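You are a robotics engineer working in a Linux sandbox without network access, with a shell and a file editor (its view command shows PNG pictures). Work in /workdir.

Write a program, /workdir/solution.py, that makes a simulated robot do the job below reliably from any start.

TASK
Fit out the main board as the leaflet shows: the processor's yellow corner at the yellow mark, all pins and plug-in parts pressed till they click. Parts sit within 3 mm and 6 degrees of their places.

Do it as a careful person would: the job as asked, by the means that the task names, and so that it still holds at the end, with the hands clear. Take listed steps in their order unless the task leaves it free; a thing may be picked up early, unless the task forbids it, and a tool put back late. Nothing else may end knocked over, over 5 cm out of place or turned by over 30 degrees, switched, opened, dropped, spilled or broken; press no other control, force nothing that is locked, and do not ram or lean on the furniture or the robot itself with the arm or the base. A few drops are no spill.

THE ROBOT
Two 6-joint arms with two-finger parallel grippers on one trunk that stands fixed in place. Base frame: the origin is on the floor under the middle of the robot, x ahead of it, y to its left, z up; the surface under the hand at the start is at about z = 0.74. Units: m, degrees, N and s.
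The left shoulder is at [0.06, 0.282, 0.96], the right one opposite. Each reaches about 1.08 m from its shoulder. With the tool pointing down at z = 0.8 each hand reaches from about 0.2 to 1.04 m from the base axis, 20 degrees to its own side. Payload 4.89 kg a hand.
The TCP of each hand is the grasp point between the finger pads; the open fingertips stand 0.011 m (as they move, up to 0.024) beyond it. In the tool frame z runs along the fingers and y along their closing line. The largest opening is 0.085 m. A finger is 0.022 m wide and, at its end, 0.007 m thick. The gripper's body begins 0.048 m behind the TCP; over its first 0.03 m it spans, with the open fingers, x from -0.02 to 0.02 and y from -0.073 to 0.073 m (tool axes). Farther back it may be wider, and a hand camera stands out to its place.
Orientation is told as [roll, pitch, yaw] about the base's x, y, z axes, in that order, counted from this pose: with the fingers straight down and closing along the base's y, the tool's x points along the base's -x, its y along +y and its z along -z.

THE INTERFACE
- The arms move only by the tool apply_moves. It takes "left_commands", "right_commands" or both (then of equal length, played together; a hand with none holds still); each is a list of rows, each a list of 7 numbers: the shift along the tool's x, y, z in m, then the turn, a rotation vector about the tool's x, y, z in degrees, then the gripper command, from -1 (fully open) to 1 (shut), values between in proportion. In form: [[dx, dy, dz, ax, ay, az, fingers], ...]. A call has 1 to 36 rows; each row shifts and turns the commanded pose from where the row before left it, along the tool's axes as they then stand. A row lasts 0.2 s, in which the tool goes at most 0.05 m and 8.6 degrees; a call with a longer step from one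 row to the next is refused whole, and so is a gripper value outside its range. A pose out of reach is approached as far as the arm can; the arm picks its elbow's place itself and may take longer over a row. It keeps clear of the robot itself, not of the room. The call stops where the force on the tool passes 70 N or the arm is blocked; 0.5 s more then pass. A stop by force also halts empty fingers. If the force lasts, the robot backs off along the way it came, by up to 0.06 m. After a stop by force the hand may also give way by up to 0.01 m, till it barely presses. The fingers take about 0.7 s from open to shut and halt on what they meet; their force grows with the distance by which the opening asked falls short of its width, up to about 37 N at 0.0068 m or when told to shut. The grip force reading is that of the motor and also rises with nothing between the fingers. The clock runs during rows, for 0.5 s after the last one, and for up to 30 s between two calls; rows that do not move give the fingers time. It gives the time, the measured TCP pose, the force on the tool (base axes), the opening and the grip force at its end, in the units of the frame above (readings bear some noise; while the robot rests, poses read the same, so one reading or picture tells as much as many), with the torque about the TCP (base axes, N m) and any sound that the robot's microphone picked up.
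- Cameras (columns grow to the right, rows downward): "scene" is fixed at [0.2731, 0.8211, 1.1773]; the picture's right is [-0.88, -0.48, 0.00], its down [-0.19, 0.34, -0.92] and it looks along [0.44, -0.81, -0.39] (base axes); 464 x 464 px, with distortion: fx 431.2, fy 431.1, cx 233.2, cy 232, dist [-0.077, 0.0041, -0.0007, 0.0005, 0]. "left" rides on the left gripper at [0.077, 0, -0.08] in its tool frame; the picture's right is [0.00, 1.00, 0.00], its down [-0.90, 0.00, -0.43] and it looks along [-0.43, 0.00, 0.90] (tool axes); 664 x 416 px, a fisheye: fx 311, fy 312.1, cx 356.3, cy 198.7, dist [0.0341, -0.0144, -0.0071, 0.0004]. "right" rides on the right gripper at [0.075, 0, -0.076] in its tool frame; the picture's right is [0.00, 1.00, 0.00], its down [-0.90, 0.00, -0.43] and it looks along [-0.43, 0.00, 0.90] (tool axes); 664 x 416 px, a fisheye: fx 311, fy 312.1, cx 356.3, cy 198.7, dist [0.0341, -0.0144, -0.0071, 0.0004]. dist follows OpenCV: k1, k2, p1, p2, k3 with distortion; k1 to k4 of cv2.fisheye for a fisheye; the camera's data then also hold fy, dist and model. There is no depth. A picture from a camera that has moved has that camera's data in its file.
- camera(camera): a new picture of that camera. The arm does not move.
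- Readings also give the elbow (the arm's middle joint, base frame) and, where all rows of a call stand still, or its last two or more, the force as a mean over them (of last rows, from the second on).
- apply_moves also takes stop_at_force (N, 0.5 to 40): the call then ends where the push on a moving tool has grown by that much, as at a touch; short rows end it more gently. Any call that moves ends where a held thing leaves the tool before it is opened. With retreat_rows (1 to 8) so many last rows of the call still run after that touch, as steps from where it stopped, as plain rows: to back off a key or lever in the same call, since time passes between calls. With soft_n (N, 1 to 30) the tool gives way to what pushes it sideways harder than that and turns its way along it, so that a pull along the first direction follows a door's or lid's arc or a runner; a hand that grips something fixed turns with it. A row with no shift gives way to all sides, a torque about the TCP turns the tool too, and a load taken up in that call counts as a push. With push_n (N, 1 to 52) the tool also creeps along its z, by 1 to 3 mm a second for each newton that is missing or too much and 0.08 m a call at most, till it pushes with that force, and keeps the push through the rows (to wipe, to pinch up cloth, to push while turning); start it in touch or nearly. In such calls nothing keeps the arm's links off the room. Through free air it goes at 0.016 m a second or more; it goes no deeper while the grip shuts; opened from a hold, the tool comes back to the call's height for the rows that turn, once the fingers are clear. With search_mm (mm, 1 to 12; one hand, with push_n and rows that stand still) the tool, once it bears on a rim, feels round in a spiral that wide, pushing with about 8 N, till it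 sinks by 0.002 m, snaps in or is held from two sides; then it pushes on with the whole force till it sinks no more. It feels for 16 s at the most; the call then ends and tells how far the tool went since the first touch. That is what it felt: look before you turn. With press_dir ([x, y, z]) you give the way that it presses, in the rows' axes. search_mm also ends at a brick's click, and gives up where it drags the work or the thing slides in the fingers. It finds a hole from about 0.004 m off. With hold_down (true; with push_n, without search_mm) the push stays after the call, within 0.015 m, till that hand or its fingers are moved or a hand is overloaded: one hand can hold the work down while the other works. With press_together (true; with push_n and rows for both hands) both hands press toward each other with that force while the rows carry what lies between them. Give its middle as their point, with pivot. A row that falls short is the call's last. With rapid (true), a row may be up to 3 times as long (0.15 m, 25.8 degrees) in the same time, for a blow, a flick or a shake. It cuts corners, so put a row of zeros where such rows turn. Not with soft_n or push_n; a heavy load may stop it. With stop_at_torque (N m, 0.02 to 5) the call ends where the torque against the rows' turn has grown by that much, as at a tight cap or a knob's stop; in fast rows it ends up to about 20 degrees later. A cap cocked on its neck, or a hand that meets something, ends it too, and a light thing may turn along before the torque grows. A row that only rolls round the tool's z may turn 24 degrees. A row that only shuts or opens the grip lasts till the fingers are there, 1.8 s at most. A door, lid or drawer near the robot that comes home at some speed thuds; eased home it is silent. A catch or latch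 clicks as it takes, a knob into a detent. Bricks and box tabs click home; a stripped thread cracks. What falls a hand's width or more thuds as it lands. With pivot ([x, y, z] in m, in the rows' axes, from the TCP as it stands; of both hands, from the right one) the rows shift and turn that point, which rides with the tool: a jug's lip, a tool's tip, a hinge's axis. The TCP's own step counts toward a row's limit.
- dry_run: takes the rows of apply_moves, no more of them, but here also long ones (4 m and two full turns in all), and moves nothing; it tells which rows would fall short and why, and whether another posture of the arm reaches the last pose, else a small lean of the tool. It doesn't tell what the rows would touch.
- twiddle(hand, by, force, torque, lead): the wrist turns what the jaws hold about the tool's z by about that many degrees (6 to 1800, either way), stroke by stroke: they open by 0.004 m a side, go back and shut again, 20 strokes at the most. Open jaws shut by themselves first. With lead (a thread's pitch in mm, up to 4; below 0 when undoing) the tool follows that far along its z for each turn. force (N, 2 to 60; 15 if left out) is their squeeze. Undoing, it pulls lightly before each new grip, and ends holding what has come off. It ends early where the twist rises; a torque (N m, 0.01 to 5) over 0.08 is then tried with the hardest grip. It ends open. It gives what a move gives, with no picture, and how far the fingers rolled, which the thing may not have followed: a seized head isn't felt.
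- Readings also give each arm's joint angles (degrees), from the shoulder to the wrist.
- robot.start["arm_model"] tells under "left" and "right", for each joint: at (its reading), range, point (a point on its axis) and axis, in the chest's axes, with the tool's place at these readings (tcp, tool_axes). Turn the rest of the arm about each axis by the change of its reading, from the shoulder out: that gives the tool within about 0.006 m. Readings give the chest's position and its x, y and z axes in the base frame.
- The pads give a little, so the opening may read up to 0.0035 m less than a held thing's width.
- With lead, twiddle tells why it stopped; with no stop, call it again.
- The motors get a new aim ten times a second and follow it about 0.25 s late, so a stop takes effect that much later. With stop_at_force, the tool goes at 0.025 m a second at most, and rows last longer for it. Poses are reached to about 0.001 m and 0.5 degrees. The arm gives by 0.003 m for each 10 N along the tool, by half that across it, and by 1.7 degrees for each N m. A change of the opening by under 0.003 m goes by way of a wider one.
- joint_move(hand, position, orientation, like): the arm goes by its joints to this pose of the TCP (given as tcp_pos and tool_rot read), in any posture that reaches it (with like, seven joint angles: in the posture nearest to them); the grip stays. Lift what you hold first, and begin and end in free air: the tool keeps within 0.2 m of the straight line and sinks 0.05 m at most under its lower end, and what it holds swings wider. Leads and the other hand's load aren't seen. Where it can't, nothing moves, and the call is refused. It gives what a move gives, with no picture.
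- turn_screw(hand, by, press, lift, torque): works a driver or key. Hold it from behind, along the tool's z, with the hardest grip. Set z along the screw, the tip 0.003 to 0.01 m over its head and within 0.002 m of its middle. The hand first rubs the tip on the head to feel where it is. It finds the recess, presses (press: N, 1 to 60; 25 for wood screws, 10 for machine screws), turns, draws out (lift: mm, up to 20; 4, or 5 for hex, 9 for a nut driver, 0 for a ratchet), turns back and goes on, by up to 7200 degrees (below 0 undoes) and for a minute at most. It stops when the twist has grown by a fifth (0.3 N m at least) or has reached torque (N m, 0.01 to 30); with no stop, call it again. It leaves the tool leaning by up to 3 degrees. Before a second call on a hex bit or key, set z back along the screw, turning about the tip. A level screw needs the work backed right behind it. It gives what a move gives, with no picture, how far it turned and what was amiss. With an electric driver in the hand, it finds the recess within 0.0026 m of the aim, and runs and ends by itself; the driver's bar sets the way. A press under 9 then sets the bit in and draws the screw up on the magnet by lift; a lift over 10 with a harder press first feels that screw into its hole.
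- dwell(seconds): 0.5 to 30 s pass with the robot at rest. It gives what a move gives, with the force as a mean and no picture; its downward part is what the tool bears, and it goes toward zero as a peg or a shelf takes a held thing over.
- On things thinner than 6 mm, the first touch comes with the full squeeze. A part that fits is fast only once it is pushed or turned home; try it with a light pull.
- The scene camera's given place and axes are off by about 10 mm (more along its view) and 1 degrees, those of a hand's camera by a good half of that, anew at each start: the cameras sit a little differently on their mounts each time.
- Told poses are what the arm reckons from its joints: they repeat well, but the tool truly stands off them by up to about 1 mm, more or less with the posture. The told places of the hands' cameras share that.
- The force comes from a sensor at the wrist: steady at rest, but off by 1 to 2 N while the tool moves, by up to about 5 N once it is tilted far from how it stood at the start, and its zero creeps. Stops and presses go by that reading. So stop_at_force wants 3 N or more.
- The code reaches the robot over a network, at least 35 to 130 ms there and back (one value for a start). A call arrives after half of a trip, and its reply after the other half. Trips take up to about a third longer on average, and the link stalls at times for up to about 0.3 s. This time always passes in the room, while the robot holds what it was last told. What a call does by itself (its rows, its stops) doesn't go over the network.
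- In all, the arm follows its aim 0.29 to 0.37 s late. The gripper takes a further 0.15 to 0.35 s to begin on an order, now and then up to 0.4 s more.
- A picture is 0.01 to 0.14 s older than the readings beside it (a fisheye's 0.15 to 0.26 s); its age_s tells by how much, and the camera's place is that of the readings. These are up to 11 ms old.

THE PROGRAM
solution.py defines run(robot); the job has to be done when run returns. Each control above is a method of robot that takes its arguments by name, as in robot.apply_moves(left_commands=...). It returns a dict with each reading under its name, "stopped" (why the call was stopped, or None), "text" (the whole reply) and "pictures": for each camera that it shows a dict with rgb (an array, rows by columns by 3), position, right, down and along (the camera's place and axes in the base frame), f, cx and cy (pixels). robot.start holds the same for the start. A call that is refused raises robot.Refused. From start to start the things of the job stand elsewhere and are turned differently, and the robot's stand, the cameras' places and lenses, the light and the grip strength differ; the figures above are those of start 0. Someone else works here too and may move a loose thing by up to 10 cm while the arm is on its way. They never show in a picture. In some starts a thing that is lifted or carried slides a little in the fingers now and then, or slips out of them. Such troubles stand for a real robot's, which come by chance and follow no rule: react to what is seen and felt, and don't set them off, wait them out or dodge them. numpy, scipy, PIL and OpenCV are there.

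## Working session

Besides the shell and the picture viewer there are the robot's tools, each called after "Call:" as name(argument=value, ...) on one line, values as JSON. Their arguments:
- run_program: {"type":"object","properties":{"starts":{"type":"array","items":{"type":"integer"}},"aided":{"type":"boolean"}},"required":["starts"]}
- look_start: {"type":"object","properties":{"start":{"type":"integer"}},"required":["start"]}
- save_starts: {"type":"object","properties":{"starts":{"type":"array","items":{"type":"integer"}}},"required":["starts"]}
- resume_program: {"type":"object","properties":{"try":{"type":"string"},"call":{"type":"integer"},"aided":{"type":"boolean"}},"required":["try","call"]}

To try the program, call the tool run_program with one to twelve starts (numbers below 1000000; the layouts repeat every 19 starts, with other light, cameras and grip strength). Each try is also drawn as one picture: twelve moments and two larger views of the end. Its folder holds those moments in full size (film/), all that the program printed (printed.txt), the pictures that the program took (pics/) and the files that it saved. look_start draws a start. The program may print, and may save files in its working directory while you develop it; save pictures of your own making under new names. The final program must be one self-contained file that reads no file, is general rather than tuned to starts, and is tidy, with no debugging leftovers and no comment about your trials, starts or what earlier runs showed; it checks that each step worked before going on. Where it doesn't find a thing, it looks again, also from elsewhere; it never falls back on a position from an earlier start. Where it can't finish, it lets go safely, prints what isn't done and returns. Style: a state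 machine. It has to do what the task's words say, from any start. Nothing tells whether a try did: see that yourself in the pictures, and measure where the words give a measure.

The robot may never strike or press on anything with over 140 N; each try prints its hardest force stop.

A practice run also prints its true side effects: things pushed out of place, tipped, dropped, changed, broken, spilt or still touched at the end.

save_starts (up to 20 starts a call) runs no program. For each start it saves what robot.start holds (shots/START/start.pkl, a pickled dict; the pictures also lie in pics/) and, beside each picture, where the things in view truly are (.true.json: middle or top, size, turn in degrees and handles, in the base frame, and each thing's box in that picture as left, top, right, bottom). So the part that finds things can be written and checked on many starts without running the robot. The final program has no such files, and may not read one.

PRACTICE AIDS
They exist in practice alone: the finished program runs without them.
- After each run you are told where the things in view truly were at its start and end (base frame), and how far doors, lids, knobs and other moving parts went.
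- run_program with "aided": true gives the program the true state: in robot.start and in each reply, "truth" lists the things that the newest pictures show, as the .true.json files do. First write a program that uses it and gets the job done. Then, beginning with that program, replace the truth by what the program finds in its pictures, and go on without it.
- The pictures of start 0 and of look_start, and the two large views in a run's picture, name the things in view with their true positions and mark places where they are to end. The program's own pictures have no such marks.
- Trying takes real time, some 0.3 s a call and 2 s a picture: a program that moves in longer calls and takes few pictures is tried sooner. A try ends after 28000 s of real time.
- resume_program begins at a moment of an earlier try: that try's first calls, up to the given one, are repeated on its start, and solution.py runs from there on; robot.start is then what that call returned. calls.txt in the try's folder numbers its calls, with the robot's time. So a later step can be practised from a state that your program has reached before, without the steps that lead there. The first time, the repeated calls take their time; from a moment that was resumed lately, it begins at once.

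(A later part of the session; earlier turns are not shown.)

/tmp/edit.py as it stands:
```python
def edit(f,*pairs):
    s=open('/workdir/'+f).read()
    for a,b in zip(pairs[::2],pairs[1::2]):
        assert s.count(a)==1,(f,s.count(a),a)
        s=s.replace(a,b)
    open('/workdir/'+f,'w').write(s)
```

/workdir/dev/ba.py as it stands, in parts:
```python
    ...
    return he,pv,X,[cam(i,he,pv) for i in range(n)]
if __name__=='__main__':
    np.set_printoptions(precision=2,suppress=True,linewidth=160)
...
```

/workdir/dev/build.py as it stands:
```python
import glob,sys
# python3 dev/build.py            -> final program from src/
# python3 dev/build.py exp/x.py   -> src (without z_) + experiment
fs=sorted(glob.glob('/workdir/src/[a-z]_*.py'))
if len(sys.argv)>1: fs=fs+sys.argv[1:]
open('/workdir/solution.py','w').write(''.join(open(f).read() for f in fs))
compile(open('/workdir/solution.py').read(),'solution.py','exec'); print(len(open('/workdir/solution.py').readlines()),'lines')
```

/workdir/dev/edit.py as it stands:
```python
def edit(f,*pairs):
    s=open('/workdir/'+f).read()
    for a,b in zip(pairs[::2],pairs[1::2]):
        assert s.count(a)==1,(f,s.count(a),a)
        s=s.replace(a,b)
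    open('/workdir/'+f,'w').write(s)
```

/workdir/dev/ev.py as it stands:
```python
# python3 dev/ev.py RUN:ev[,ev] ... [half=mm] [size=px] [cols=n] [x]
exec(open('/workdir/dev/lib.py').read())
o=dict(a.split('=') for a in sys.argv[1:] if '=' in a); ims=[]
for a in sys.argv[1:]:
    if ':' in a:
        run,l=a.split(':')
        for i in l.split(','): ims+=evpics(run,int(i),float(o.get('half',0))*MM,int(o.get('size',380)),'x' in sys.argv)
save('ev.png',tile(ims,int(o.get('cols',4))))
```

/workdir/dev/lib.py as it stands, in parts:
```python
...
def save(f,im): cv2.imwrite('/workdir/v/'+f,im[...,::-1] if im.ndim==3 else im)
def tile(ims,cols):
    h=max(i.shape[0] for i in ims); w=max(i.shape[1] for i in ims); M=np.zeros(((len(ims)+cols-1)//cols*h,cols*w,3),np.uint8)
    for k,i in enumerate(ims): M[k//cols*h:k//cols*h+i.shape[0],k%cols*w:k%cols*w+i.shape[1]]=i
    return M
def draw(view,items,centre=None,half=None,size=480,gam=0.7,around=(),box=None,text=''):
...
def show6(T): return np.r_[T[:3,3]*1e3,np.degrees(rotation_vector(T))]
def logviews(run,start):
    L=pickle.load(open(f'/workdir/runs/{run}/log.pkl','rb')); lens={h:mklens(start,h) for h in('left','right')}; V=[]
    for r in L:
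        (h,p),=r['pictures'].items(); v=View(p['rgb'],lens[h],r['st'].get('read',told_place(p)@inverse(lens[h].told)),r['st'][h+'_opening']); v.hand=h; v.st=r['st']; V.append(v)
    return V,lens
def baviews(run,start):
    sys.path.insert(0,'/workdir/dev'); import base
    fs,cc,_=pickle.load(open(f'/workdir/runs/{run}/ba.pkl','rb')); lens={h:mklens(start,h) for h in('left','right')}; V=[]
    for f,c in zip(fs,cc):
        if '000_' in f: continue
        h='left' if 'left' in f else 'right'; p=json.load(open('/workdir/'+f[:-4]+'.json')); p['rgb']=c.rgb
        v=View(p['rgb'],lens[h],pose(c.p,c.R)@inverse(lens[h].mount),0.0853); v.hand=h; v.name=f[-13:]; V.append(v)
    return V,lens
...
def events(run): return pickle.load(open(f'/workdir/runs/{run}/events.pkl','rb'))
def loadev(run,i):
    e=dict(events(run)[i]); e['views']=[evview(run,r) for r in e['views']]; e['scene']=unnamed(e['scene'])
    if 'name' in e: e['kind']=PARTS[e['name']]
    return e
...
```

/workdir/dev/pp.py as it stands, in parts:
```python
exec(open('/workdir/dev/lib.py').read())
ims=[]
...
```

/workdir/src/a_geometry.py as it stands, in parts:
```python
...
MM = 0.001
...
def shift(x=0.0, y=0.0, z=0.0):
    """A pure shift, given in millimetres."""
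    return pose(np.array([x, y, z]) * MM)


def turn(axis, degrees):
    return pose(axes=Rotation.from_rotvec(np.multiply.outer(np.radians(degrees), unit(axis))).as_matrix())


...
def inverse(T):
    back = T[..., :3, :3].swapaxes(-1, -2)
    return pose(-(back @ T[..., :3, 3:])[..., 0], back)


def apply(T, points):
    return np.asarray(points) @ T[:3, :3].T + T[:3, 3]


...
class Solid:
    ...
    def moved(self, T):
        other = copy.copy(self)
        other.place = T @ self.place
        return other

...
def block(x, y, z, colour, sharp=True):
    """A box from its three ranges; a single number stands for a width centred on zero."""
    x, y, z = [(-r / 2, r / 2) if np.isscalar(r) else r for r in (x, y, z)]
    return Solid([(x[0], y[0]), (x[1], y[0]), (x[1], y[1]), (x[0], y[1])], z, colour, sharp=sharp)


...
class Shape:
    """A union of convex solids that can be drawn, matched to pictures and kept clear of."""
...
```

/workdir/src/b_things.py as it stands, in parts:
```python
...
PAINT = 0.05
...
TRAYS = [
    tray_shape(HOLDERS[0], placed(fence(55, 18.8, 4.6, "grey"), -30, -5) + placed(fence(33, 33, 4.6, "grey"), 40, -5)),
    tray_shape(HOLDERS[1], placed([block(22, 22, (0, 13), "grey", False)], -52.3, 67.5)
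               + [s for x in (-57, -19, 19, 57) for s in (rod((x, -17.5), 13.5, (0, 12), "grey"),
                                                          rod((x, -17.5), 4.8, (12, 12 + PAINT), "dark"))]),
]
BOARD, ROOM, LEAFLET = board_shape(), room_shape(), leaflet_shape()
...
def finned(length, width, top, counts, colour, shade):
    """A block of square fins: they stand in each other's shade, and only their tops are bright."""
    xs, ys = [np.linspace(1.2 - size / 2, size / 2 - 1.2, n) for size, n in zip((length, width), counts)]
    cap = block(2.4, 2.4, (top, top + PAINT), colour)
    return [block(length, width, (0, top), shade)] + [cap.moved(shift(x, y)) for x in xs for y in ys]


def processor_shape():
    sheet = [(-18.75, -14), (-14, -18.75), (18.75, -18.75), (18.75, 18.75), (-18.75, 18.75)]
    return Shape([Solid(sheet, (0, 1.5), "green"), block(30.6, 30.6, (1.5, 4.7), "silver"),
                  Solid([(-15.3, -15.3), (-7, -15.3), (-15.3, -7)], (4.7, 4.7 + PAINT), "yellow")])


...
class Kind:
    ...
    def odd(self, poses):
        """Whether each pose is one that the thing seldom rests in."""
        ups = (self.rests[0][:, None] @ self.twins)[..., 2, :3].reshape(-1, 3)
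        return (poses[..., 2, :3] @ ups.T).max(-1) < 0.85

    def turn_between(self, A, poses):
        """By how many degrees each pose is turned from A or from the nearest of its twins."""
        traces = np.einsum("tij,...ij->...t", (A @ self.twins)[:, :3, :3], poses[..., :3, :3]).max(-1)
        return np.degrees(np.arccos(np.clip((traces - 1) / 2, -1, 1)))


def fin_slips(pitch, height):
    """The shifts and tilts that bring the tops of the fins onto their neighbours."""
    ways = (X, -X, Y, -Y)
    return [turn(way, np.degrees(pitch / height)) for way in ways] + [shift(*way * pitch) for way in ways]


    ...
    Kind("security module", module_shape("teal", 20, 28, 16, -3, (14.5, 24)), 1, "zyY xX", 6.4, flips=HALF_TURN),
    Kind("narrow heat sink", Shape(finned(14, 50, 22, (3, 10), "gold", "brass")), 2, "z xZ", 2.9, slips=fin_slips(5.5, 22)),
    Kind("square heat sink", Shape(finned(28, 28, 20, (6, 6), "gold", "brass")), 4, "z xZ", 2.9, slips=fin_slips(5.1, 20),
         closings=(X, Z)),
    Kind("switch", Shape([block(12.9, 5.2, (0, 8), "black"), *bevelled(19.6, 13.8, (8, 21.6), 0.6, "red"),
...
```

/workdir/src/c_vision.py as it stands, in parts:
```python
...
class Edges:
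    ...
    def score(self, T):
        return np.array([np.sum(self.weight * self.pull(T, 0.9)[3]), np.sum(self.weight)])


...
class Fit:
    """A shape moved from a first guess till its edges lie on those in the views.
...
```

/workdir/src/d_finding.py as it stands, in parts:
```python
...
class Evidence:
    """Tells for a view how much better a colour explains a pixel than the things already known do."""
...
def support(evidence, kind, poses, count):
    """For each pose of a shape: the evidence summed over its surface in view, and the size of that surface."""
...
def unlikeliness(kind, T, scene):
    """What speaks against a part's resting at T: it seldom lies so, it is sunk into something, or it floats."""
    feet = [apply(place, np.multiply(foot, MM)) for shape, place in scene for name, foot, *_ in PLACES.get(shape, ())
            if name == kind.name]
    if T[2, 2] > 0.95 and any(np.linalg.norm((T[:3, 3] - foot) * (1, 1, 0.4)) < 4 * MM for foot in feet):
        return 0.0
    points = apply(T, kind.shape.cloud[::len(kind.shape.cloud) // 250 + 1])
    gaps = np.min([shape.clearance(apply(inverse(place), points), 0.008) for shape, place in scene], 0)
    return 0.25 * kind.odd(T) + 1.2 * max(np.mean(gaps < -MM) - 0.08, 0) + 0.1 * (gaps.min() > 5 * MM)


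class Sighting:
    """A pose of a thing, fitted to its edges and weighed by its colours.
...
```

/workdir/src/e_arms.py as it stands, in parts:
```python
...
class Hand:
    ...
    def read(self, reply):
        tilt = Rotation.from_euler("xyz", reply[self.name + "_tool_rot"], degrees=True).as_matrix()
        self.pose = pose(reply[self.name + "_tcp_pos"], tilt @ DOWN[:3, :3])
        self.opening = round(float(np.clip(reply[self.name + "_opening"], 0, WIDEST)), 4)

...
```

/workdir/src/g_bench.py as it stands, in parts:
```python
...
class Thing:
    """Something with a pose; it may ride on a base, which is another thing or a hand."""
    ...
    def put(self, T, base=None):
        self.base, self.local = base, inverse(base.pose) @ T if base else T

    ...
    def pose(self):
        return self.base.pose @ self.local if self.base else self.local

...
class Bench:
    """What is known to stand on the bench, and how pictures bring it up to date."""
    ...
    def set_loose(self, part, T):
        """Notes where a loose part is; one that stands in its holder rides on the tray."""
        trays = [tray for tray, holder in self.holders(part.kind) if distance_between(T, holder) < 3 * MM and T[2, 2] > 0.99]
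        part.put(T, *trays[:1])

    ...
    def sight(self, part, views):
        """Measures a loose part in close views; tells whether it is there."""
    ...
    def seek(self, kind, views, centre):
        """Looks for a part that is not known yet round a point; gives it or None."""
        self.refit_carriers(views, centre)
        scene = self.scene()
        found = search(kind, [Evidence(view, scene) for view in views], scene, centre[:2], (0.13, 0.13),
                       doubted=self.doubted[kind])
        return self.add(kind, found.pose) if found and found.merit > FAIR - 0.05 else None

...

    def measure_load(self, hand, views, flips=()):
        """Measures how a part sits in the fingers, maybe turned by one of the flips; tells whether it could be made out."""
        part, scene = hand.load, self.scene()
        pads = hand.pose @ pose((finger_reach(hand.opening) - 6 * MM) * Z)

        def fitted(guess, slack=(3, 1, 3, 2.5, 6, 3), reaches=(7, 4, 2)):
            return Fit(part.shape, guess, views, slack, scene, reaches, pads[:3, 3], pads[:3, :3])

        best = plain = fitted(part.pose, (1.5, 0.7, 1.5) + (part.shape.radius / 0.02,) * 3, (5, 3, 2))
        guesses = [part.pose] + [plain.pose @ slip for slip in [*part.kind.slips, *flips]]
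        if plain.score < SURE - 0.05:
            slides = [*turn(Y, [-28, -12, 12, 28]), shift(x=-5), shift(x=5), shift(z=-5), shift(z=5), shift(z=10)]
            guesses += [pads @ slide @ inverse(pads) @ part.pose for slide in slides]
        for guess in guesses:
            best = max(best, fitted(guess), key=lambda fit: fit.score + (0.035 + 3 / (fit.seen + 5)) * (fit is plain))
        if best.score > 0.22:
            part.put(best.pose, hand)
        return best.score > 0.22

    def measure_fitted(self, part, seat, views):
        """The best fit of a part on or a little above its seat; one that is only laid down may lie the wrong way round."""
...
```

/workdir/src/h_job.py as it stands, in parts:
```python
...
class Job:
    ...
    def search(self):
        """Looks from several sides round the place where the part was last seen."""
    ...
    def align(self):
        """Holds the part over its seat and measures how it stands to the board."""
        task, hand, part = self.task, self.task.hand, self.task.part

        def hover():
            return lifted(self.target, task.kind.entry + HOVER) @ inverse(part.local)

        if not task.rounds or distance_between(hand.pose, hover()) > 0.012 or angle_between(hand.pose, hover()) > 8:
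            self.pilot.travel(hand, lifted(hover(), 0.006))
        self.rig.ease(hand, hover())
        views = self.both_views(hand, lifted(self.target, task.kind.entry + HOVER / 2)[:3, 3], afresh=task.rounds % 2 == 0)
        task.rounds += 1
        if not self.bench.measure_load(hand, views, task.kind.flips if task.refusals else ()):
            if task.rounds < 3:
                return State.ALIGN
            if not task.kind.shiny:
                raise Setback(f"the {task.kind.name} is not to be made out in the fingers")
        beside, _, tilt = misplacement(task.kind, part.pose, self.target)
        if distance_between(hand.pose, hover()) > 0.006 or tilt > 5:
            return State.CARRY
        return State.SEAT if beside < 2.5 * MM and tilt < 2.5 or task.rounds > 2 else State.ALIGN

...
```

View /workdir/v/ev.png

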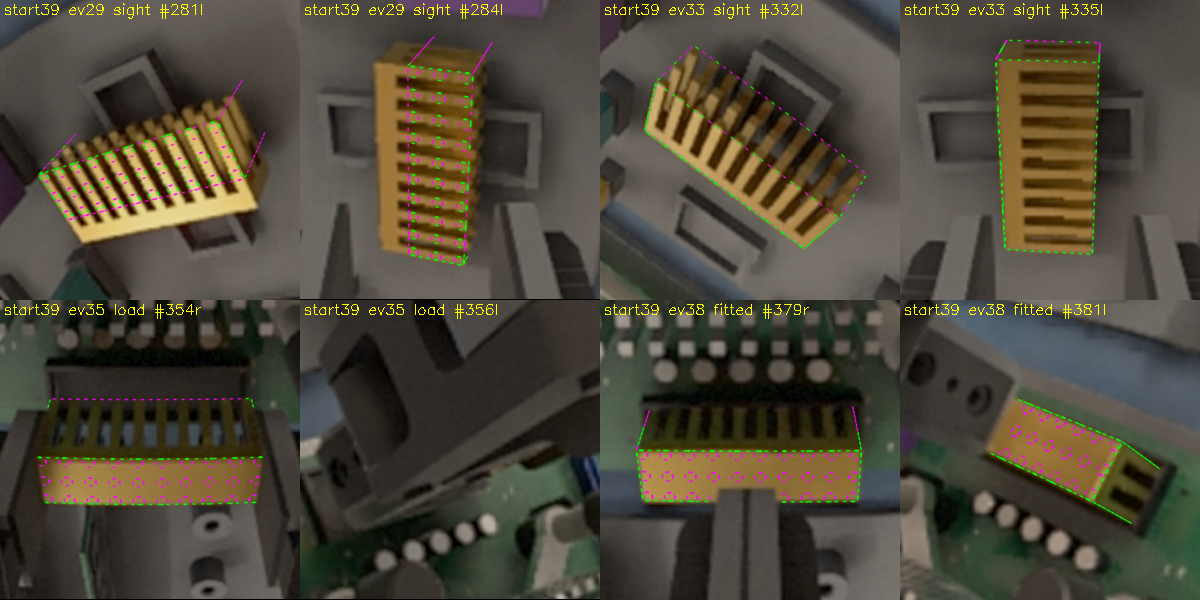

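```bash
cd /workdir && sed -n '/^class Edges/,/^def rough_mount/p' src/c_vision.py | head -120; sed -n '/def edges/,/def skin/p' src/a_geometry.py; sed -n '/^PALETTE/,/^TABLE_Z/p' src/a_geometry.py src/b_things.py | head -24 | cut -c1-170
```

```text
class Edges:
    """The visible edges of a shape in one view, each point with the steps in colour found across it."""

    def __init__(self, view, shape, T, around, reach):
        eye = view.eye
        points, along = shape.outline_from(apply(inverse(T), eye))
        points, along = apply(T, points), along @ T[:3, :3].T
        pixels = view.pixels(points)
        run = view.pixels(points + along * 1e-4) - pixels
        distance = np.linalg.norm(points - eye, axis=1)
        extent = np.linalg.norm(run, axis=1) * 1e4
        keep = view.lens.shows(pixels) & (extent * distance > 0.3 * view.lens.focus[0])
        points, pixels, distance, extent = points[keep], pixels[keep], distance[keep], extent[keep]
        across = unit(run[keep])[:, ::-1] * (1, -1)

        offsets = np.array([-1.6, -0.45, 0.45, 1.6])[:, None, None]
        found = trace([(shape, T)] + around, eye, view.rays(pixels + offsets * across).reshape(-1, 3))
        depth, which, colour, normal = [a.reshape((4, len(points)) + a.shape[1:]) for a in found]
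        colour = COLOURS[colour]
        own = (which == 0) & (np.abs(depth - distance) < 0.02 * distance)
        hidden = np.any(depth < distance * 0.97, 0) | np.any((which > 0) & (depth < distance - 0.5 * MM), 0)
        contrast = (colour[2] - colour[1]) @ OPPONENT.T
        pale = np.minimum(colour[1], colour[2]).min(1) > 100
        strong = (np.linalg.norm(contrast, axis=1) > 28) & ~pale
        crease = (np.sum(normal[1] * normal[2], 1) < 0.7) | ~(own[1] & own[2])
        plain = np.all(colour[0] == colour[1], 1) & np.all(colour[3] == colour[2], 1)
        keep = (own[1] | own[2]) & ~hidden & (strong | crease)
        inner = own[1] & own[2] & np.all(colour[1] == colour[2], 1)
        weight = np.where(inner, 0.3, 1.0) * np.where(plain, 1.0, 0.3) * np.minimum(1, extent * shape.step / 3)

        self.view = view
        self.points = apply(inverse(T), points[keep])
        self.pixels, self.across, self.weight = pixels[keep], across[keep], weight[keep]
        self.find_steps(unit(contrast[keep]), strong[keep], reach)

    def find_steps(self, contrast, strong, reach):
        offsets = np.arange(-reach - 1, reach + 1.01, 0.5)
        line = self.pixels[:, None] + offsets[:, None] * self.across[:, None]
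        side = self.across[:, None, ::-1] * (1, -1)
        image = self.view.opponent()
        profile = (sample(image, line - side) + sample(image, line) + sample(image, line + side)) / 3
        slope = profile[:, 2:] - profile[:, :-2]
        size, signed = np.linalg.norm(slope, axis=2), np.einsum("nkc,nc->nk", slope, contrast)
        size = np.where(strong[:, None], np.where(signed > 0, np.sqrt(size * np.abs(signed)), 0), size)
        before, here, after = size[:, :-2], size[:, 1:-1], size[:, 2:]
        peak = (here > before) & (here >= after)
        exact = offsets[2:-2] + 0.25 * (after - before) / np.maximum(2 * here - before - after, 1e-6)
        best = np.argsort(-here * peak, axis=1)[:, :4]
        height = np.take_along_axis(here * peak, best, 1)
        self.steps = np.clip(np.take_along_axis(exact, best, 1), -reach - 1, reach + 1)
        self.trust = height ** 2 / (height ** 2 + 4.0 ** 2 + (0.4 * height[:, :1]) ** 2)

    def pull(self, T, spread):
        """For the shape at T: its points, how each moves in the picture, its miss in pixels, and its match."""
        points = apply(T, self.points)
        nudged = self.view.pixels(points + np.vstack([np.zeros(3), np.eye(3) * 1e-5])[:, None])
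        slope = np.sum((nudged[1:] - nudged[0]) * self.across, -1).T / 1e-5
        miss = self.steps - np.sum((nudged[0] - self.pixels) * self.across, 1)[:, None]
        match = self.trust * np.exp(-0.5 * (miss / spread) ** 2)
        return points, slope, np.sum(miss * match ** 2, 1) / (np.sum(match ** 2, 1) + 1e-12), match.max(1)

    def equations(self, T, spread, centre):
        """Normal equations for a twist of the shape about centre."""
        points, slope, miss, match = self.pull(T, spread)
        rows = np.hstack([slope, np.cross(points - centre, slope)])
        weighted = rows * (self.weight * match / (match + 0.3) / spread ** 2)[:, None]
        return weighted.T @ rows, weighted.T @ miss

    def score(self, T):
        return np.array([np.sum(self.weight * self.pull(T, 0.9)[3]), np.sum(self.weight)])


def spreads(reach):
    return np.geomspace(max(reach / 2, 0.9), max(reach / 6, 0.6), 5)


class Fit:
    """A shape moved from a first guess till its edges lie on those in the views.

    slack holds how far the guess may be off, in mm along and in degrees about the three axes.
    The score is the share of the edges that were found where they should be.
    """

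    def __init__(self, shape, guess, views, slack, around=(), reaches=(6, 3, 2), centre=None, axes=np.eye(3)):
        self.pose = guess
        self.centre = apply(guess, shape.middle) if centre is None else centre
        self.basis = np.kron(np.eye(2), axes) * np.r_[np.array(slack[:3]) * MM, np.radians(slack[3:])]
        moved = np.zeros(6)
        for reach in reaches:
            self.edges = [Edges(view, shape, self.pose, [*around, *(hand for hand in view.hands if hand[0] is not shape)],
                                reach) for view in views]
            for spread in spreads(reach):
                matrix, vector = self.equations(spread, self.centre + self.basis[:3] @ moved)
                self.doubt = np.linalg.inv(self.basis.T @ matrix @ self.basis + np.eye(6))
                moved += self.doubt @ (self.basis.T @ vector - moved)
                self.pose = twisted(guess, self.basis @ moved, self.centre)
        self.matched, self.seen = sum(e.score(self.pose) for e in self.edges)
        self.score = self.matched / (self.seen + 5)

    def equations(self, spread, centre):
        terms = [e.equations(self.pose, spread, centre) for e in self.edges]
        return [0.3 * sum(column) for column in zip(*terms)]


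def skew(v):
    return np.cross(np.eye(3), v)


def twist_between(A, B, centre):
    """The twist about centre that takes A to B."""
    step = B @ inverse(A)
    return np.r_[apply(step, centre) - centre, rotation_vector(step)]


def rough_mount(lens, views):
    def edges(self, step):
        """Rows (point, direction, normal of one face, normal of the other) along the sharp edges."""
        points, along, out = self.rim(step)
        rows = [np.stack([points + z * Z, along, out, 0 * out + cap], 1) for z, cap in zip(self.span, (-Z, Z))]
        if not self.radius:
            start, _, out = self.sides()
            corner = np.column_stack([start, np.zeros(len(start))])
            rows += [np.stack([corner + z * Z, 0 * out + Z, out, np.roll(out, 1, 0)], 1) for z in self.levels(step)]
        rows = np.concatenate(rows) @ self.place[:3, :3].T
        rows[:, 0] += self.place[:3, 3]
        return rows

    def contour(self, eye, step):
        """Points and directions along the two lines that bound a cylinder as seen from eye."""
        middle = self.outline.mean(0)
        towards = apply(inverse(self.place), eye)[:2] - middle
        spread = np.arccos(min(1.0, self.radius / (np.linalg.norm(towards) + 1e-9)))
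        angles = np.arctan2(towards[1], towards[0]) + np.array([-spread, spread])
        points = np.array([np.r_[middle + self.radius * np.array([np.cos(a), np.sin(a)]), z]
                           for a in angles for z in self.levels(step)]).reshape(-1, 3)
        return apply(self.place, points), np.tile(self.place[:3, 2], (len(points), 1))

    def skin(self, step):
    def edges(self):
        rows = np.concatenate([s.edges(self.step) for s in self.solids if s.sharp] + [np.zeros((0, 4, 3))])
        return rows[self.clearance(rows[:, 0], MM) > -0.1 * MM]

    def skin(self):
PALETTE = {
    "black": (39, 37, 35), "dark": (15, 15, 15), "white": (168, 165, 152), "silver": (135, 130, 124),
    "grey": (84, 84, 84), "frame": (48, 49, 48), "green": (41, 75, 50), "blue": (51, 68, 113),
    "gold": (130, 95, 30), "yellow": (155, 128, 36), "red": (135, 45, 42), "orange": (135, 75, 32),
    "teal": (47, 98, 94), "purple": (86, 57, 109), "pad": (108, 108, 106), "rubber": (33, 33, 32),
    "slate": (62, 61, 58), "brass": (70, 48, 18), "pink": (150, 80, 100), "lime": (75, 110, 45), "sky": (55, 95, 130), "any": (110, 110, 110),
    "table": (170, 168, 150), "blue mat": (63, 82, 105), "green mat": (60, 81, 66), "grey mat": (118, 123, 116),
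}
# How much brighter and how much darker a surface may look, as natural logarithms.
SHADING = {"silver": (0.3, 0.6), "gold": (0.35, 0.6), "slate": (0.4, 0.3), "brass": (0.4, 0.35), "black": (0.35, 0.5), "white": (0.2, 0.35), "grey": (0.15, 0.4),
           "table": (0.12, 0.35), "blue mat": (0.15, 0.4), "green mat": (0.12, 0.4), "grey mat": (0.15, 0.4)}
COLOURS = np.array(list(PALETTE.values()), float)
COLOUR_INDEX = {name: index for index, name in enumerate(PALETTE)}
ANY, TABLE = COLOUR_INDEX["any"], COLOUR_INDEX["table"]
PAINT = 0.05


def finger_reach(opening):
    """How far the fingertips stand beyond the TCP."""
    return (np.sqrt(57.5 ** 2 - (opening / MM / 2 - 5.7) ** 2) - 33.0) * MM


@functools.lru_cache(maxsize=64)
def hand_shape(opening):
```

```bash
cd /workdir && cat > dev/replay.py <<'E'
# replay.py RUNGLOB names tags [-v] : run the measurement of recorded events again with the present code
exec(open('/workdir/dev/lib.py').read())
import collections
def replay(e):
    k=e['kind']; b=Bench(e['scene'][0][1]); b.scene=lambda *w:list(e['scene']); b.refit_carriers=lambda *a:None
    b.trays=[next((Thing(s,T) for s,T in e['scene'] if s is t),None) for t in TRAYS]; b.board=next(Thing(s,T) for s,T in e['scene'] if s is BOARD)
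    p=Thing(k.shape,e['before'],k); ok=True
    if e['tag']=='sight': b.set_loose(p,e['before']); ok=b.sight(p,e['views'])
    if e['tag']=='seek': p=b.seek(k,e['views'],e.get('centre',apply(e['pose'],k.shape.middle)+(0.02,0.02,0))); ok=p is not None
    if e['tag']=='load':
        h=type('H',(),{})(); h.pose,h.opening,h.load=e['tool'],e['opening'],p; ok=b.measure_load(h,e['views'])
    if e['tag']=='fitted': p.put(b.measure_fitted(p,e['before'],e['views']).pose)
    return ok,p.pose if p else None
if __name__=='__main__':
    S=collections.defaultdict(list)
    for d in sorted(sum([glob.glob('/workdir/runs/'+g) for g in sys.argv[1].split(',')],[])):
        run=d.split('/')[-1]
        for i,e in enumerate(events(run)):
            if e['tag'] in sys.argv[3] and re.search(sys.argv[2],e['name']):
                e=loadev(run,i); k=e['kind']; t0=time.time(); ok,T=replay(e); dt=time.time()-t0
                if T is None: print(run,i,e['tag'],k.name,'NONE'); continue
                sc=Fit(k.shape,T,e['views'],(1e-3,)*6,e['scene'],(2,)).score
                dd=np.linalg.norm(apply(T,k.shape.middle)-apply(e['pose'],k.shape.middle))*1e3; da=k.turn_between(T,e['pose'])
                S[k.name,e['tag']].append((e['score'],sc,dt,dd))
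                if dd>1.2 or da>2.5 or ok!=e.get('ok',True) or '-v' in sys.argv: print(run,i,e['tag'],k.name,ok,'d %.1f a %.0f score %.2f->%.2f'%(dd,da,e['score'],sc),'up',np.round(T[2,:3],1),flush=True)
    for key,v in S.items(): v=np.array(v); print(key,len(v),'mean score %.2f->%.2f min %.2f->%.2f time %.1f median d %.2f'%(*v.mean(0)[:2],*v.min(0)[:2],v[:,2].mean(),np.median(v[:,3])))
E
python3 - <<'E'
import sys; sys.path.insert(0,'/workdir/dev')
from edit import edit
edit('src/b_things.py','''def processor_shape():''','''def heat_sink_shape(length, width, top, counts):
    """Seen from the side, the fins stand on their base like the teeth of a comb."""
    xs, ys = [np.linspace(1.2 - size / 2, size / 2 - 1.2, n) for size, n in zip((length, width), counts)]
    teeth = [block(2.4, width + 2 * PAINT, (5, top - 0.2), "gold").moved(shift(x=x)) for x in xs] \\
        + [block(length + 2 * PAINT, 2.4, (5, top - 0.2), "gold").moved(shift(y=y)) for y in ys]
    base = block(length + 2 * PAINT, width + 2 * PAINT, (-PAINT, 5.5), "gold")
    return Shape(finned(length, width, top, counts, "gold", "brass") + teeth + [base])


def processor_shape():''',
'''Shape(finned(14, 50, 22, (3, 10), "gold", "brass")), 2, "z xZ", 2.9, slips=fin_slips(5.5, 22)),''','''heat_sink_shape(14, 50, 22, (3, 10)), 2, "z xZ", 2.9, slips=fin_slips(5.5, 22)),''',
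'''Shape(finned(28, 28, 20, (6, 6), "gold", "brass")), 4,''','''heat_sink_shape(28, 28, 20, (6, 6)), 4,''')
E
python3 dev/build.py exp/log.py; (python3 dev/replay.py '017_*' 'narrow' 'sight,seek,load,fitted' > /tmp/a.txt 2>&1 &  python3 dev/replay.py '017_*' 'square' 'sight,seek,load,fitted' > /tmp/b.txt 2>&1; wait); cat /tmp/a.txt /tmp/b.txt | cut -c1-150
```

```text
2733 lines
017_start39 28 seek narrow heat sink True d 5.5 a 14 score 0.35->0.38 up [ 0.5 -0.   0.9]
017_start39 29 sight narrow heat sink True d 7.6 a 1 score 0.44->0.35 up [-0.  0.  1.]
017_start39 30 sight narrow heat sink True d 7.4 a 1 score 0.44->0.35 up [0. 0. 1.]
017_start39 31 sight narrow heat sink True d 7.5 a 2 score 0.44->0.35 up [0. 0. 1.]
017_start39 33 sight narrow heat sink True d 0.2 a 180 score 0.60->0.53 up [ 1. -0.  0.]
017_start40 46 seek narrow heat sink True d 0.4 a 4 score 0.69->0.67 up [1. 0. 0.]
017_start44 40 sight narrow heat sink True d 1.8 a 174 score 0.14->0.61 up [ 0.  0. -1.]
017_start44 44 load narrow heat sink True d 5.3 a 0 score 0.62->0.52 up [0. 0. 1.]
('narrow heat sink', 'sight') 16 mean score 0.58->0.56 min 0.14->0.35 time 4.7 median d 0.14
('narrow heat sink', 'seek') 4 mean score 0.61->0.58 min 0.35->0.38 time 3.9 median d 0.28
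('narrow heat sink', 'load') 10 mean score 0.55->0.50 min 0.24->0.22 time 2.7 median d 0.16
('narrow heat sink', 'fitted') 17 mean score 0.59->0.54 min 0.25->0.29 time 0.3 median d 0.13
('square heat sink', 'sight') 12 mean score 0.62->0.57 min 0.02->0.01 time 1.7 median d 0.07
('square heat sink', 'seek') 5 mean score 0.70->0.64 min 0.64->0.59 time 2.1 median d 0.16
('square heat sink', 'load') 7 mean score 0.60->0.57 min 0.55->0.53 time 2.1 median d 0.08
('square heat sink', 'fitted') 15 mean score 0.69->0.62 min 0.60->0.56 time 0.3 median d 0.11
```

```bash
cd /workdir && sed -n '/DROP narrow/,/square heat/p' runs/017_start44/log.txt | grep "ev[0-9]\|SURVEY\|stock\|seek" | cut -c1-175 | head -30; python3 dev/ev.py 017_start44:39,40,44 half=36 size=300 cols=4
```

```text
  819.6 #377    seek (535.0 99.6 755.0) None
  829.8 #381    seek (535.0 99.6 755.0) None
  829.8 #381   SURVEY  
  878.0 #415    stock 16 views; missing [] mounts ['(1.8 -1.9 -1.9)(0.0 0.1 0.2)', '(-2.0 -1.8 1.3)(0.1 0.2 -0.3)']
  903.0 #420    sight False  (0.0 -0.0 0.0)(0.0 0.0 0.0) ev40 score 0.14/525 truth(-0.6 -0.2 1.7) tilt 4/180
  911.6 #424    seek (461.6 100.2 755.0) None
  919.8 #428    seek (461.6 100.2 755.0) None
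  919.8 #428   SURVEY  
  959.9 #461    stock 16 views; missing [] mounts ['(1.8 -1.9 -1.9)(0.0 0.1 0.2)', '(-2.0 -1.8 1.3)(0.1 0.2 -0.3)']
  983.0 #466    sight True  (-0.7 -0.7 1.3)(2.1 -0.8 179.8) ev42 score 0.48/195 truth(0.1 0.6 -0.2) tilt 177/180
 1006.5 #476    load True (0.3 -0.5 0.0)(0.4 0.7 1.4) ev43 score 0.58/313 truth(-0.0 0.3 -0.5) tilt 104/103
 1030.3 #486    load True (0.2 -0.3 -0.2)(-0.4 -1.2 0.5) ev44 score 0.62/381 truth(-0.3 1.3 0.4) tilt 1/2
 1041.4 #493    fitted narrow heat sink beside 0.6 height -0.3 tilt 1.1 (0.0 -0.4 -0.5)(-1.0 -0.2 0.5) ev45 score 0.72/457 truth(-0.6 1.1 0.2) tilt 1/0Traceback (most recent call last):
  File "/workdir/dev/ev.py", line 7, in <module>
    for i in l.split(','): ims+=evpics(run,int(i),float(o.get('half',0))*MM,int(o.get('size',380)),'x' in sys.argv)
                                ~~~~~~^^^^^^^^^^^^^^^^^^^^^^^^^^^^^^^^^^^^^^^^^^^^^^^^^^^^^^^^^^^^^^^^^^^^^^^^^^^^^
  File "<string>", line 186, in evpics
KeyError: 'kind'
```

View /workdir/v/ev.png

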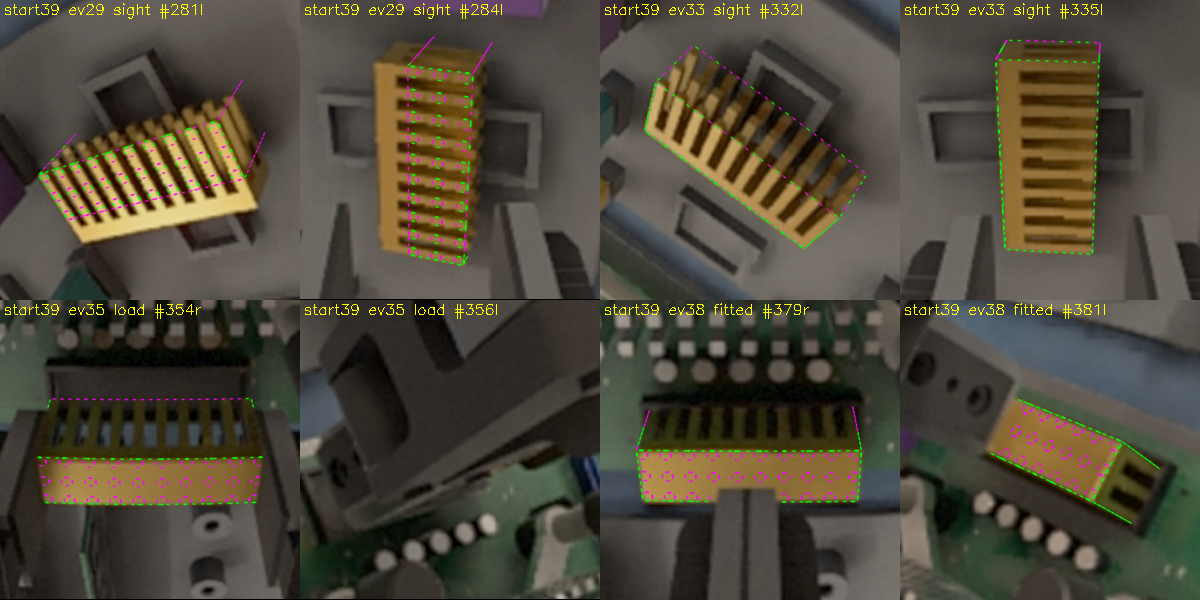

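```bash
cd /workdir && cat > dev/t_hs.py <<'E'
exec(open('/workdir/dev/replay.py').read().split("if __name__")[0])
_F=Fit
class Fit(_F):
    def __init__(s,*a,**k):
        _F.__init__(s,*a,**k); print('  fit %.2f/%.0f'%(s.score,s.seen),np.round(show6(inverse(e['pose'])@s.pose),1),[np.round(x.score(s.pose)) for x in s.edges])
e=loadev(sys.argv[1],int(sys.argv[2])); replay(e)
E
python3 dev/t_hs.py 017_start44 44 | cut -c1-140 | head -20;  python3 dev/ev.py 017_start44:44 half=36 size=400
```

```text
  fit 0.42/635 [ 0.1 -0.  -0.1 -0.1 -0.2 -0.1] [array([171., 375.]), array([ 99., 259.])]
  fit 0.51/503 [ 0.1  0.  -0.   0.1 -0.3  0.1] [array([168., 303.]), array([ 91., 200.])]
  fit 0.31/574 [-0.  -2.8  0.4  6.2 -0.8  4.6] [array([120., 388.]), array([ 57., 186.])]
  fit 0.51/500 [ 0.2  5.  -0.1 -0.7 -0.4 -0.4] [array([170., 319.]), array([ 88., 182.])]
  fit 0.23/475 [-2.1  0.  -0.2  0.1 24.6  0.4] [array([ 64., 278.]), array([ 45., 197.])]
  fit 0.29/541 [  1.7  -0.2  -0.7  -0.6 -18.9  -0. ] [array([102., 348.]), array([ 54., 193.])]
  fit 0.27/437 [ 2.5 -0.1 -0.1 -0.1  8.2  0. ] [array([ 80., 301.]), array([ 38., 136.])]
  fit 0.31/616 [-6.5  0.   0.3  0.1  1.5  0.1] [array([108., 355.]), array([ 84., 260.])]
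  fit 0.51/495 [ 0.1  5.3 -0.   0.  -0.4  0.1] [array([170., 317.]), array([ 87., 178.])]
  fit 0.43/589 [ 0.2 -5.2 -0.   0.3 -0.3  0.2] [array([163., 392.]), array([ 91., 197.])]
  fit 0.26/577 [  1.5  -0.2  -0.6  -0.5 -18.7  -0. ] [array([ 99., 395.]), array([ 51., 182.])]
  fit 0.51/499 [ 0.1  0.   0.   0.1 -0.3  0.1] [array([170., 304.]), array([ 89., 195.])]
  fit 0.46/574 [ 0.1  0.  -0.   0.1 -0.2  0.1] [array([171., 356.]), array([ 94., 218.])]
  fit 0.22/412 [-1.8  0.  -1.2  0.6 27.2  1.1] [array([ 55., 235.]), array([ 38., 177.])]
  fit 0.27/424 [ 2.5 -0.1 -0.1 -0.1  8.1  0.1] [array([ 78., 295.]), array([ 39., 129.])]
  fit 0.31/614 [-6.5 -0.   0.3 -0.   1.5 -0. ] [array([108., 355.]), array([ 83., 259.])]
  fit 0.16/502 [-2.7 -0.6  7.9 -2.5  2.2 -2.6] [array([ 40., 288.]), array([ 41., 214.])]
  fit 0.21/528 [  5.6  -1.1  -7.1  -2.6 -14.2  -1.4] [array([ 92., 376.]), array([ 21., 152.])]
  fit 0.17/533 [ -3.3  -0.1 -10.4  -0.6   8.5  -0.5] [array([ 41., 310.]), array([ 48., 224.])]
```

View /workdir/v/ev.png

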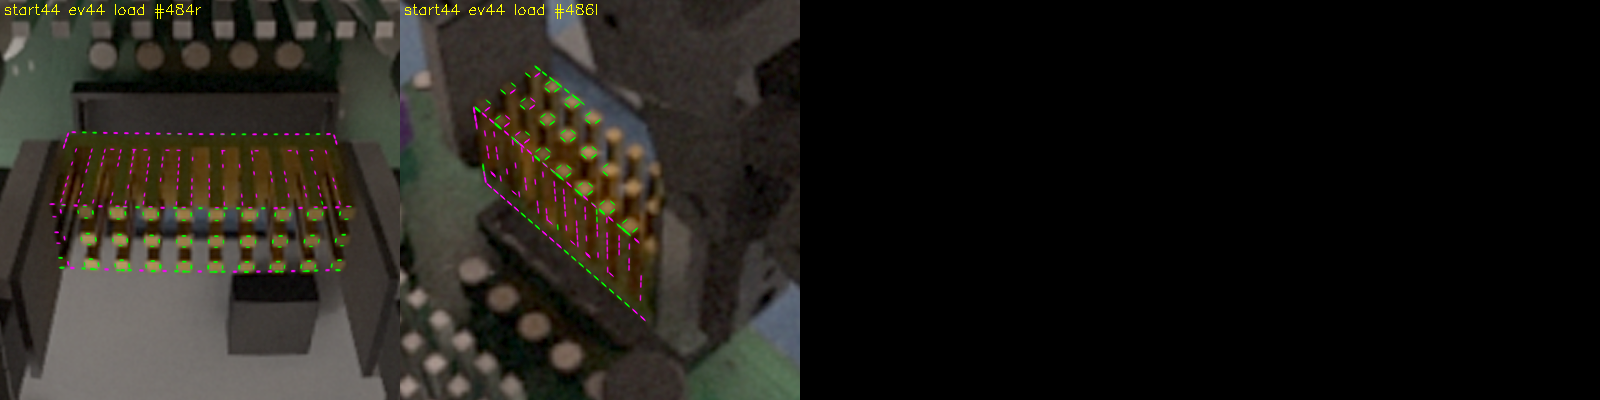

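```bash
cd /workdir && python3 - <<'E'
import sys; sys.path.insert(0,'/workdir/dev')
from edit import edit
edit('src/b_things.py','''    teeth = [block(2.4, width + 2 * PAINT, (5, top - 0.2), "gold").moved(shift(x=x)) for x in xs] \\
        + [block(length + 2 * PAINT, 2.4, (5, top - 0.2), "gold").moved(shift(y=y)) for y in ys]
''','''    teeth = [block(2.4, width + 2 * PAINT, (5, top - 0.2), "gold", False).moved(shift(x=x)) for x in xs] \\
        + [block(length + 2 * PAINT, 2.4, (5, top - 0.2), "gold", False).moved(shift(y=y)) for y in ys]
''',
'''2, "z xZ", 2.9, slips=fin_slips(5.5, 22)),''','''2, "zx Z", 2.9, slips=fin_slips(5.5, 22),
         flips=[shift(z=22) @ turn(Y, 180)]),''',
'''slips=fin_slips(5.1, 20),
         closings=(X, Z)),''','''slips=fin_slips(5.1, 20),
         flips=[shift(z=20) @ turn(Y, 180)], closings=(X, Z)),''')
edit('src/d_finding.py','return 0.25 * kind.odd(T)','return 0.12 * kind.odd(T)')
edit('src/g_bench.py','''    def measure_load(self, hand, views, flips=()):
        """Measures how a part sits in the fingers, maybe turned by one of the flips; tells whether it could be made out."""
''','''    def measure_load(self, hand, views, refused=False):
        """Measures how a part sits in the fingers; tells whether it could be made out.

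        A part that its seat has refused may well be the wrong way round.
        """
''','''        guesses = [part.pose] + [plain.pose @ slip for slip in [*part.kind.slips, *flips]]
''','''        guesses = [part.pose] + [plain.pose @ slip for slip in part.kind.slips]
''','''            best = max(best, fitted(guess), key=lambda fit: fit.score + (0.035 + 3 / (fit.seen + 5)) * (fit is plain))
''','''            if abs((inverse(pads) @ guess @ inverse(part.pose) @ pads)[1, 3]) < 3 * MM:
                best = max(best, fitted(guess), key=lambda fit: fit.score + (0.035 + 3 / (fit.seen + 5)) * (fit is plain))
        for flip in part.kind.flips if refused or best.score < 0.33 else []:
            fit = fitted(best.pose @ flip)
            best = fit if fit.score > best.score + (0.05 if refused else 0.12) else best
''')
edit('src/h_job.py','task.kind.flips if task.refusals else ()','task.refusals > 0')
E
python3 dev/build.py exp/log.py; (python3 dev/replay.py '017_*' 'narrow' 'sight,seek,load,fitted' > /tmp/a.txt 2>&1 &  python3 dev/replay.py '017_*' 'square' 'sight,seek,load,fitted' > /tmp/b.txt 2>&1; wait); cat /tmp/a.txt /tmp/b.txt | cut -c1-150
```

```text
2741 lines
017_start39 28 seek narrow heat sink True d 3.7 a 108 score 0.35->0.53 up [ 1. -0. -0.]
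017_start39 29 sight narrow heat sink True d 5.4 a 92 score 0.44->0.41 up [ 1. -0. -0.]
017_start39 30 sight narrow heat sink True d 5.5 a 88 score 0.44->0.49 up [-1. -0.  0.]
017_start39 31 sight narrow heat sink True d 5.4 a 92 score 0.44->0.56 up [-1. -0. -0.]
017_start39 34 load narrow heat sink True d 0.1 a 180 score 0.33->0.55 up [-0.7  0.3 -0.7]
017_start39 35 load narrow heat sink True d 0.1 a 180 score 0.24->0.52 up [ 0. -0. -1.]
017_start39 38 fitted narrow heat sink True d 0.2 a 3 score 0.27->0.26 up [-0. -0.  1.]
017_start40 46 seek narrow heat sink True d 0.4 a 4 score 0.69->0.58 up [1. 0. 0.]
017_start44 40 sight narrow heat sink True d 1.8 a 173 score 0.14->0.59 up [-0.1 -0.  -1. ]
('narrow heat sink', 'sight') 16 mean score 0.58->0.61 min 0.14->0.41 time 2.2 median d 0.14
('narrow heat sink', 'seek') 4 mean score 0.61->0.61 min 0.35->0.53 time 1.8 median d 0.27
('narrow heat sink', 'load') 10 mean score 0.55->0.59 min 0.24->0.52 time 1.1 median d 0.07
('narrow heat sink', 'fitted') 17 mean score 0.59->0.56 min 0.25->0.20 time 0.2 median d 0.09
('square heat sink', 'sight') 12 mean score 0.62->0.59 min 0.02->0.01 time 1.4 median d 0.05
('square heat sink', 'seek') 5 mean score 0.70->0.67 min 0.64->0.62 time 1.7 median d 0.15
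('square heat sink', 'load') 7 mean score 0.60->0.60 min 0.55->0.55 time 0.8 median d 0.08
('square heat sink', 'fitted') 15 mean score 0.69->0.67 min 0.60->0.58 time 0.2 median d 0.05
```

```bash
cd /workdir && cat > dev/t_hs2.py <<'E'
exec(open('/workdir/dev/replay.py').read().split("if __name__")[0])
for run,i in [('017_start39',28),('017_start39',29),('017_start39',30),('017_start39',31),('017_start39',33),('017_start40',46),('017_start40',47),('017_start44',40),('017_start44',42)]:
    e=loadev(run,i); ok,T=replay(e); k=e['kind']; ev=[Evidence(v,e['scene']) for v in e['views']]; out=[]
    for P in (T,T@k.flips[0]):
        s=Sighting(k,P,ev,e['scene']); t,a=support(ev,k,s.pose[None],1500); out.append('z%s sc %.2f col %.2f'%(np.round(s.pose[:3,2],1),s.score,t[0]/a[0]))
    print(run,i,*out)
E
python3 dev/t_hs2.py
```

```text
017_start39 28 z[-0. -1. -0.] sc 0.54 col 0.70 z[0. 1. 0.] sc 0.49 col 0.75
017_start39 29 z[ 0.  1. -0.] sc 0.42 col 0.15 z[-0.  -1.   0.3] sc 0.43 col 0.09
017_start39 30 z[-0. -1.  0.] sc 0.49 col 0.34 z[0. 1. 0.] sc 0.42 col 0.38
017_start39 31 z[-0. -1. -0.] sc 0.56 col 0.32 z[0. 1. 0.] sc 0.46 col 0.31
017_start39 33 z[-0. -1. -0.] sc 0.58 col 0.44 z[0. 1. 0.] sc 0.52 col 0.57
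017_start40 46 z[0.2 1.  0. ] sc 0.62 col 0.39 z[-0.2 -1.  -0. ] sc 0.53 col 0.43
017_start40 47 z[ 0.2  1.  -0. ] sc 0.62 col 0.63 z[-0.2 -1.   0. ] sc 0.42 col 0.71
017_start44 40 z[ 0.  -0.1 -1. ] sc 0.60 col 0.58 z[0.  0.1 1. ] sc 0.24 col 0.48
017_start44 42 z[ 0.  -0.1 -1. ] sc 0.58 col 0.50 z[0.  0.1 1. ] sc 0.24 col 0.45
```

```bash
cd /workdir && python3 - <<'E'
import sys; sys.path.insert(0,'/workdir/dev')
from edit import edit
edit('src/b_things.py','''    teeth = [block(2.4, width + 2 * PAINT, (5, top - 0.2), "gold", False).moved(shift(x=x)) for x in xs] \\
        + [block(length + 2 * PAINT, 2.4, (5, top - 0.2), "gold", False).moved(shift(y=y)) for y in ys]
''','''    rows = [(2.4, width + 2 * PAINT, shift(x=x)) for x in xs] + [(length + 2 * PAINT, 2.4, shift(y=y)) for y in ys]
    teeth = [block(x, y, z, "gold", sharp).moved(place) for x, y, place in rows
             for z, sharp in (((5, top - 6), False), ((top - 6, top - 0.2), True))]
''')
E
python3 dev/build.py exp/log.py; python3 dev/t_hs2.py
```

```text
2742 lines
017_start39 28 z[-0. -1. -0.] sc 0.52 col 0.72 z[0. 1. 0.] sc 0.47 col 0.75
017_start39 29 z[-0. -1. -0.] sc 0.46 col 0.13 z[0. 1. 0.] sc 0.40 col 0.13
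017_start39 30 z[0. 1. 0.] sc 0.47 col 0.36 z[-0. -1. -0.] sc 0.44 col 0.37
017_start39 31 z[-0. -1. -0.] sc 0.54 col 0.32 z[0. 1. 0.] sc 0.47 col 0.33
017_start39 33 z[-0. -1. -0.] sc 0.59 col 0.45 z[0. 1. 0.] sc 0.55 col 0.57
017_start40 46 z[0.2 1.  0. ] sc 0.65 col 0.39 z[-0.2 -1.  -0. ] sc 0.51 col 0.44
017_start40 47 z[0.2 1.  0. ] sc 0.62 col 0.66 z[-0.2 -1.   0. ] sc 0.43 col 0.72
017_start44 40 z[-0.  -0.1 -1. ] sc 0.57 col 0.62 z[-0.   0.1  1. ] sc 0.30 col 0.46
017_start44 42 z[ 0.  -0.1 -1. ] sc 0.57 col 0.53 z[-0.   0.1  1. ] sc 0.29 col 0.44
```

```bash
cd /workdir && cat > dev/t_hs3.py <<'E'
exec(open('/workdir/dev/replay.py').read().split("if __name__")[0])
e=loadev('017_start39',33); k=e['kind']; ev=[Evidence(v,e['scene']) for v in e['views']]; ims=[]
for P in (e['pose'],e['pose']@k.flips[0]):
    s=Sighting(k,P,ev,e['scene']); c=apply(s.pose,k.shape.middle)
    ims+=[draw(v,[(k.shape,s.pose)],c,0.032,330,around=e['scene'],text='%s %.2f'%(np.round(s.pose[:3,2]),s.score)) for v in e['views']]
save('ev.png',tile(ims,4))
E
python3 dev/t_hs3.py
```

```text
(no output)
```

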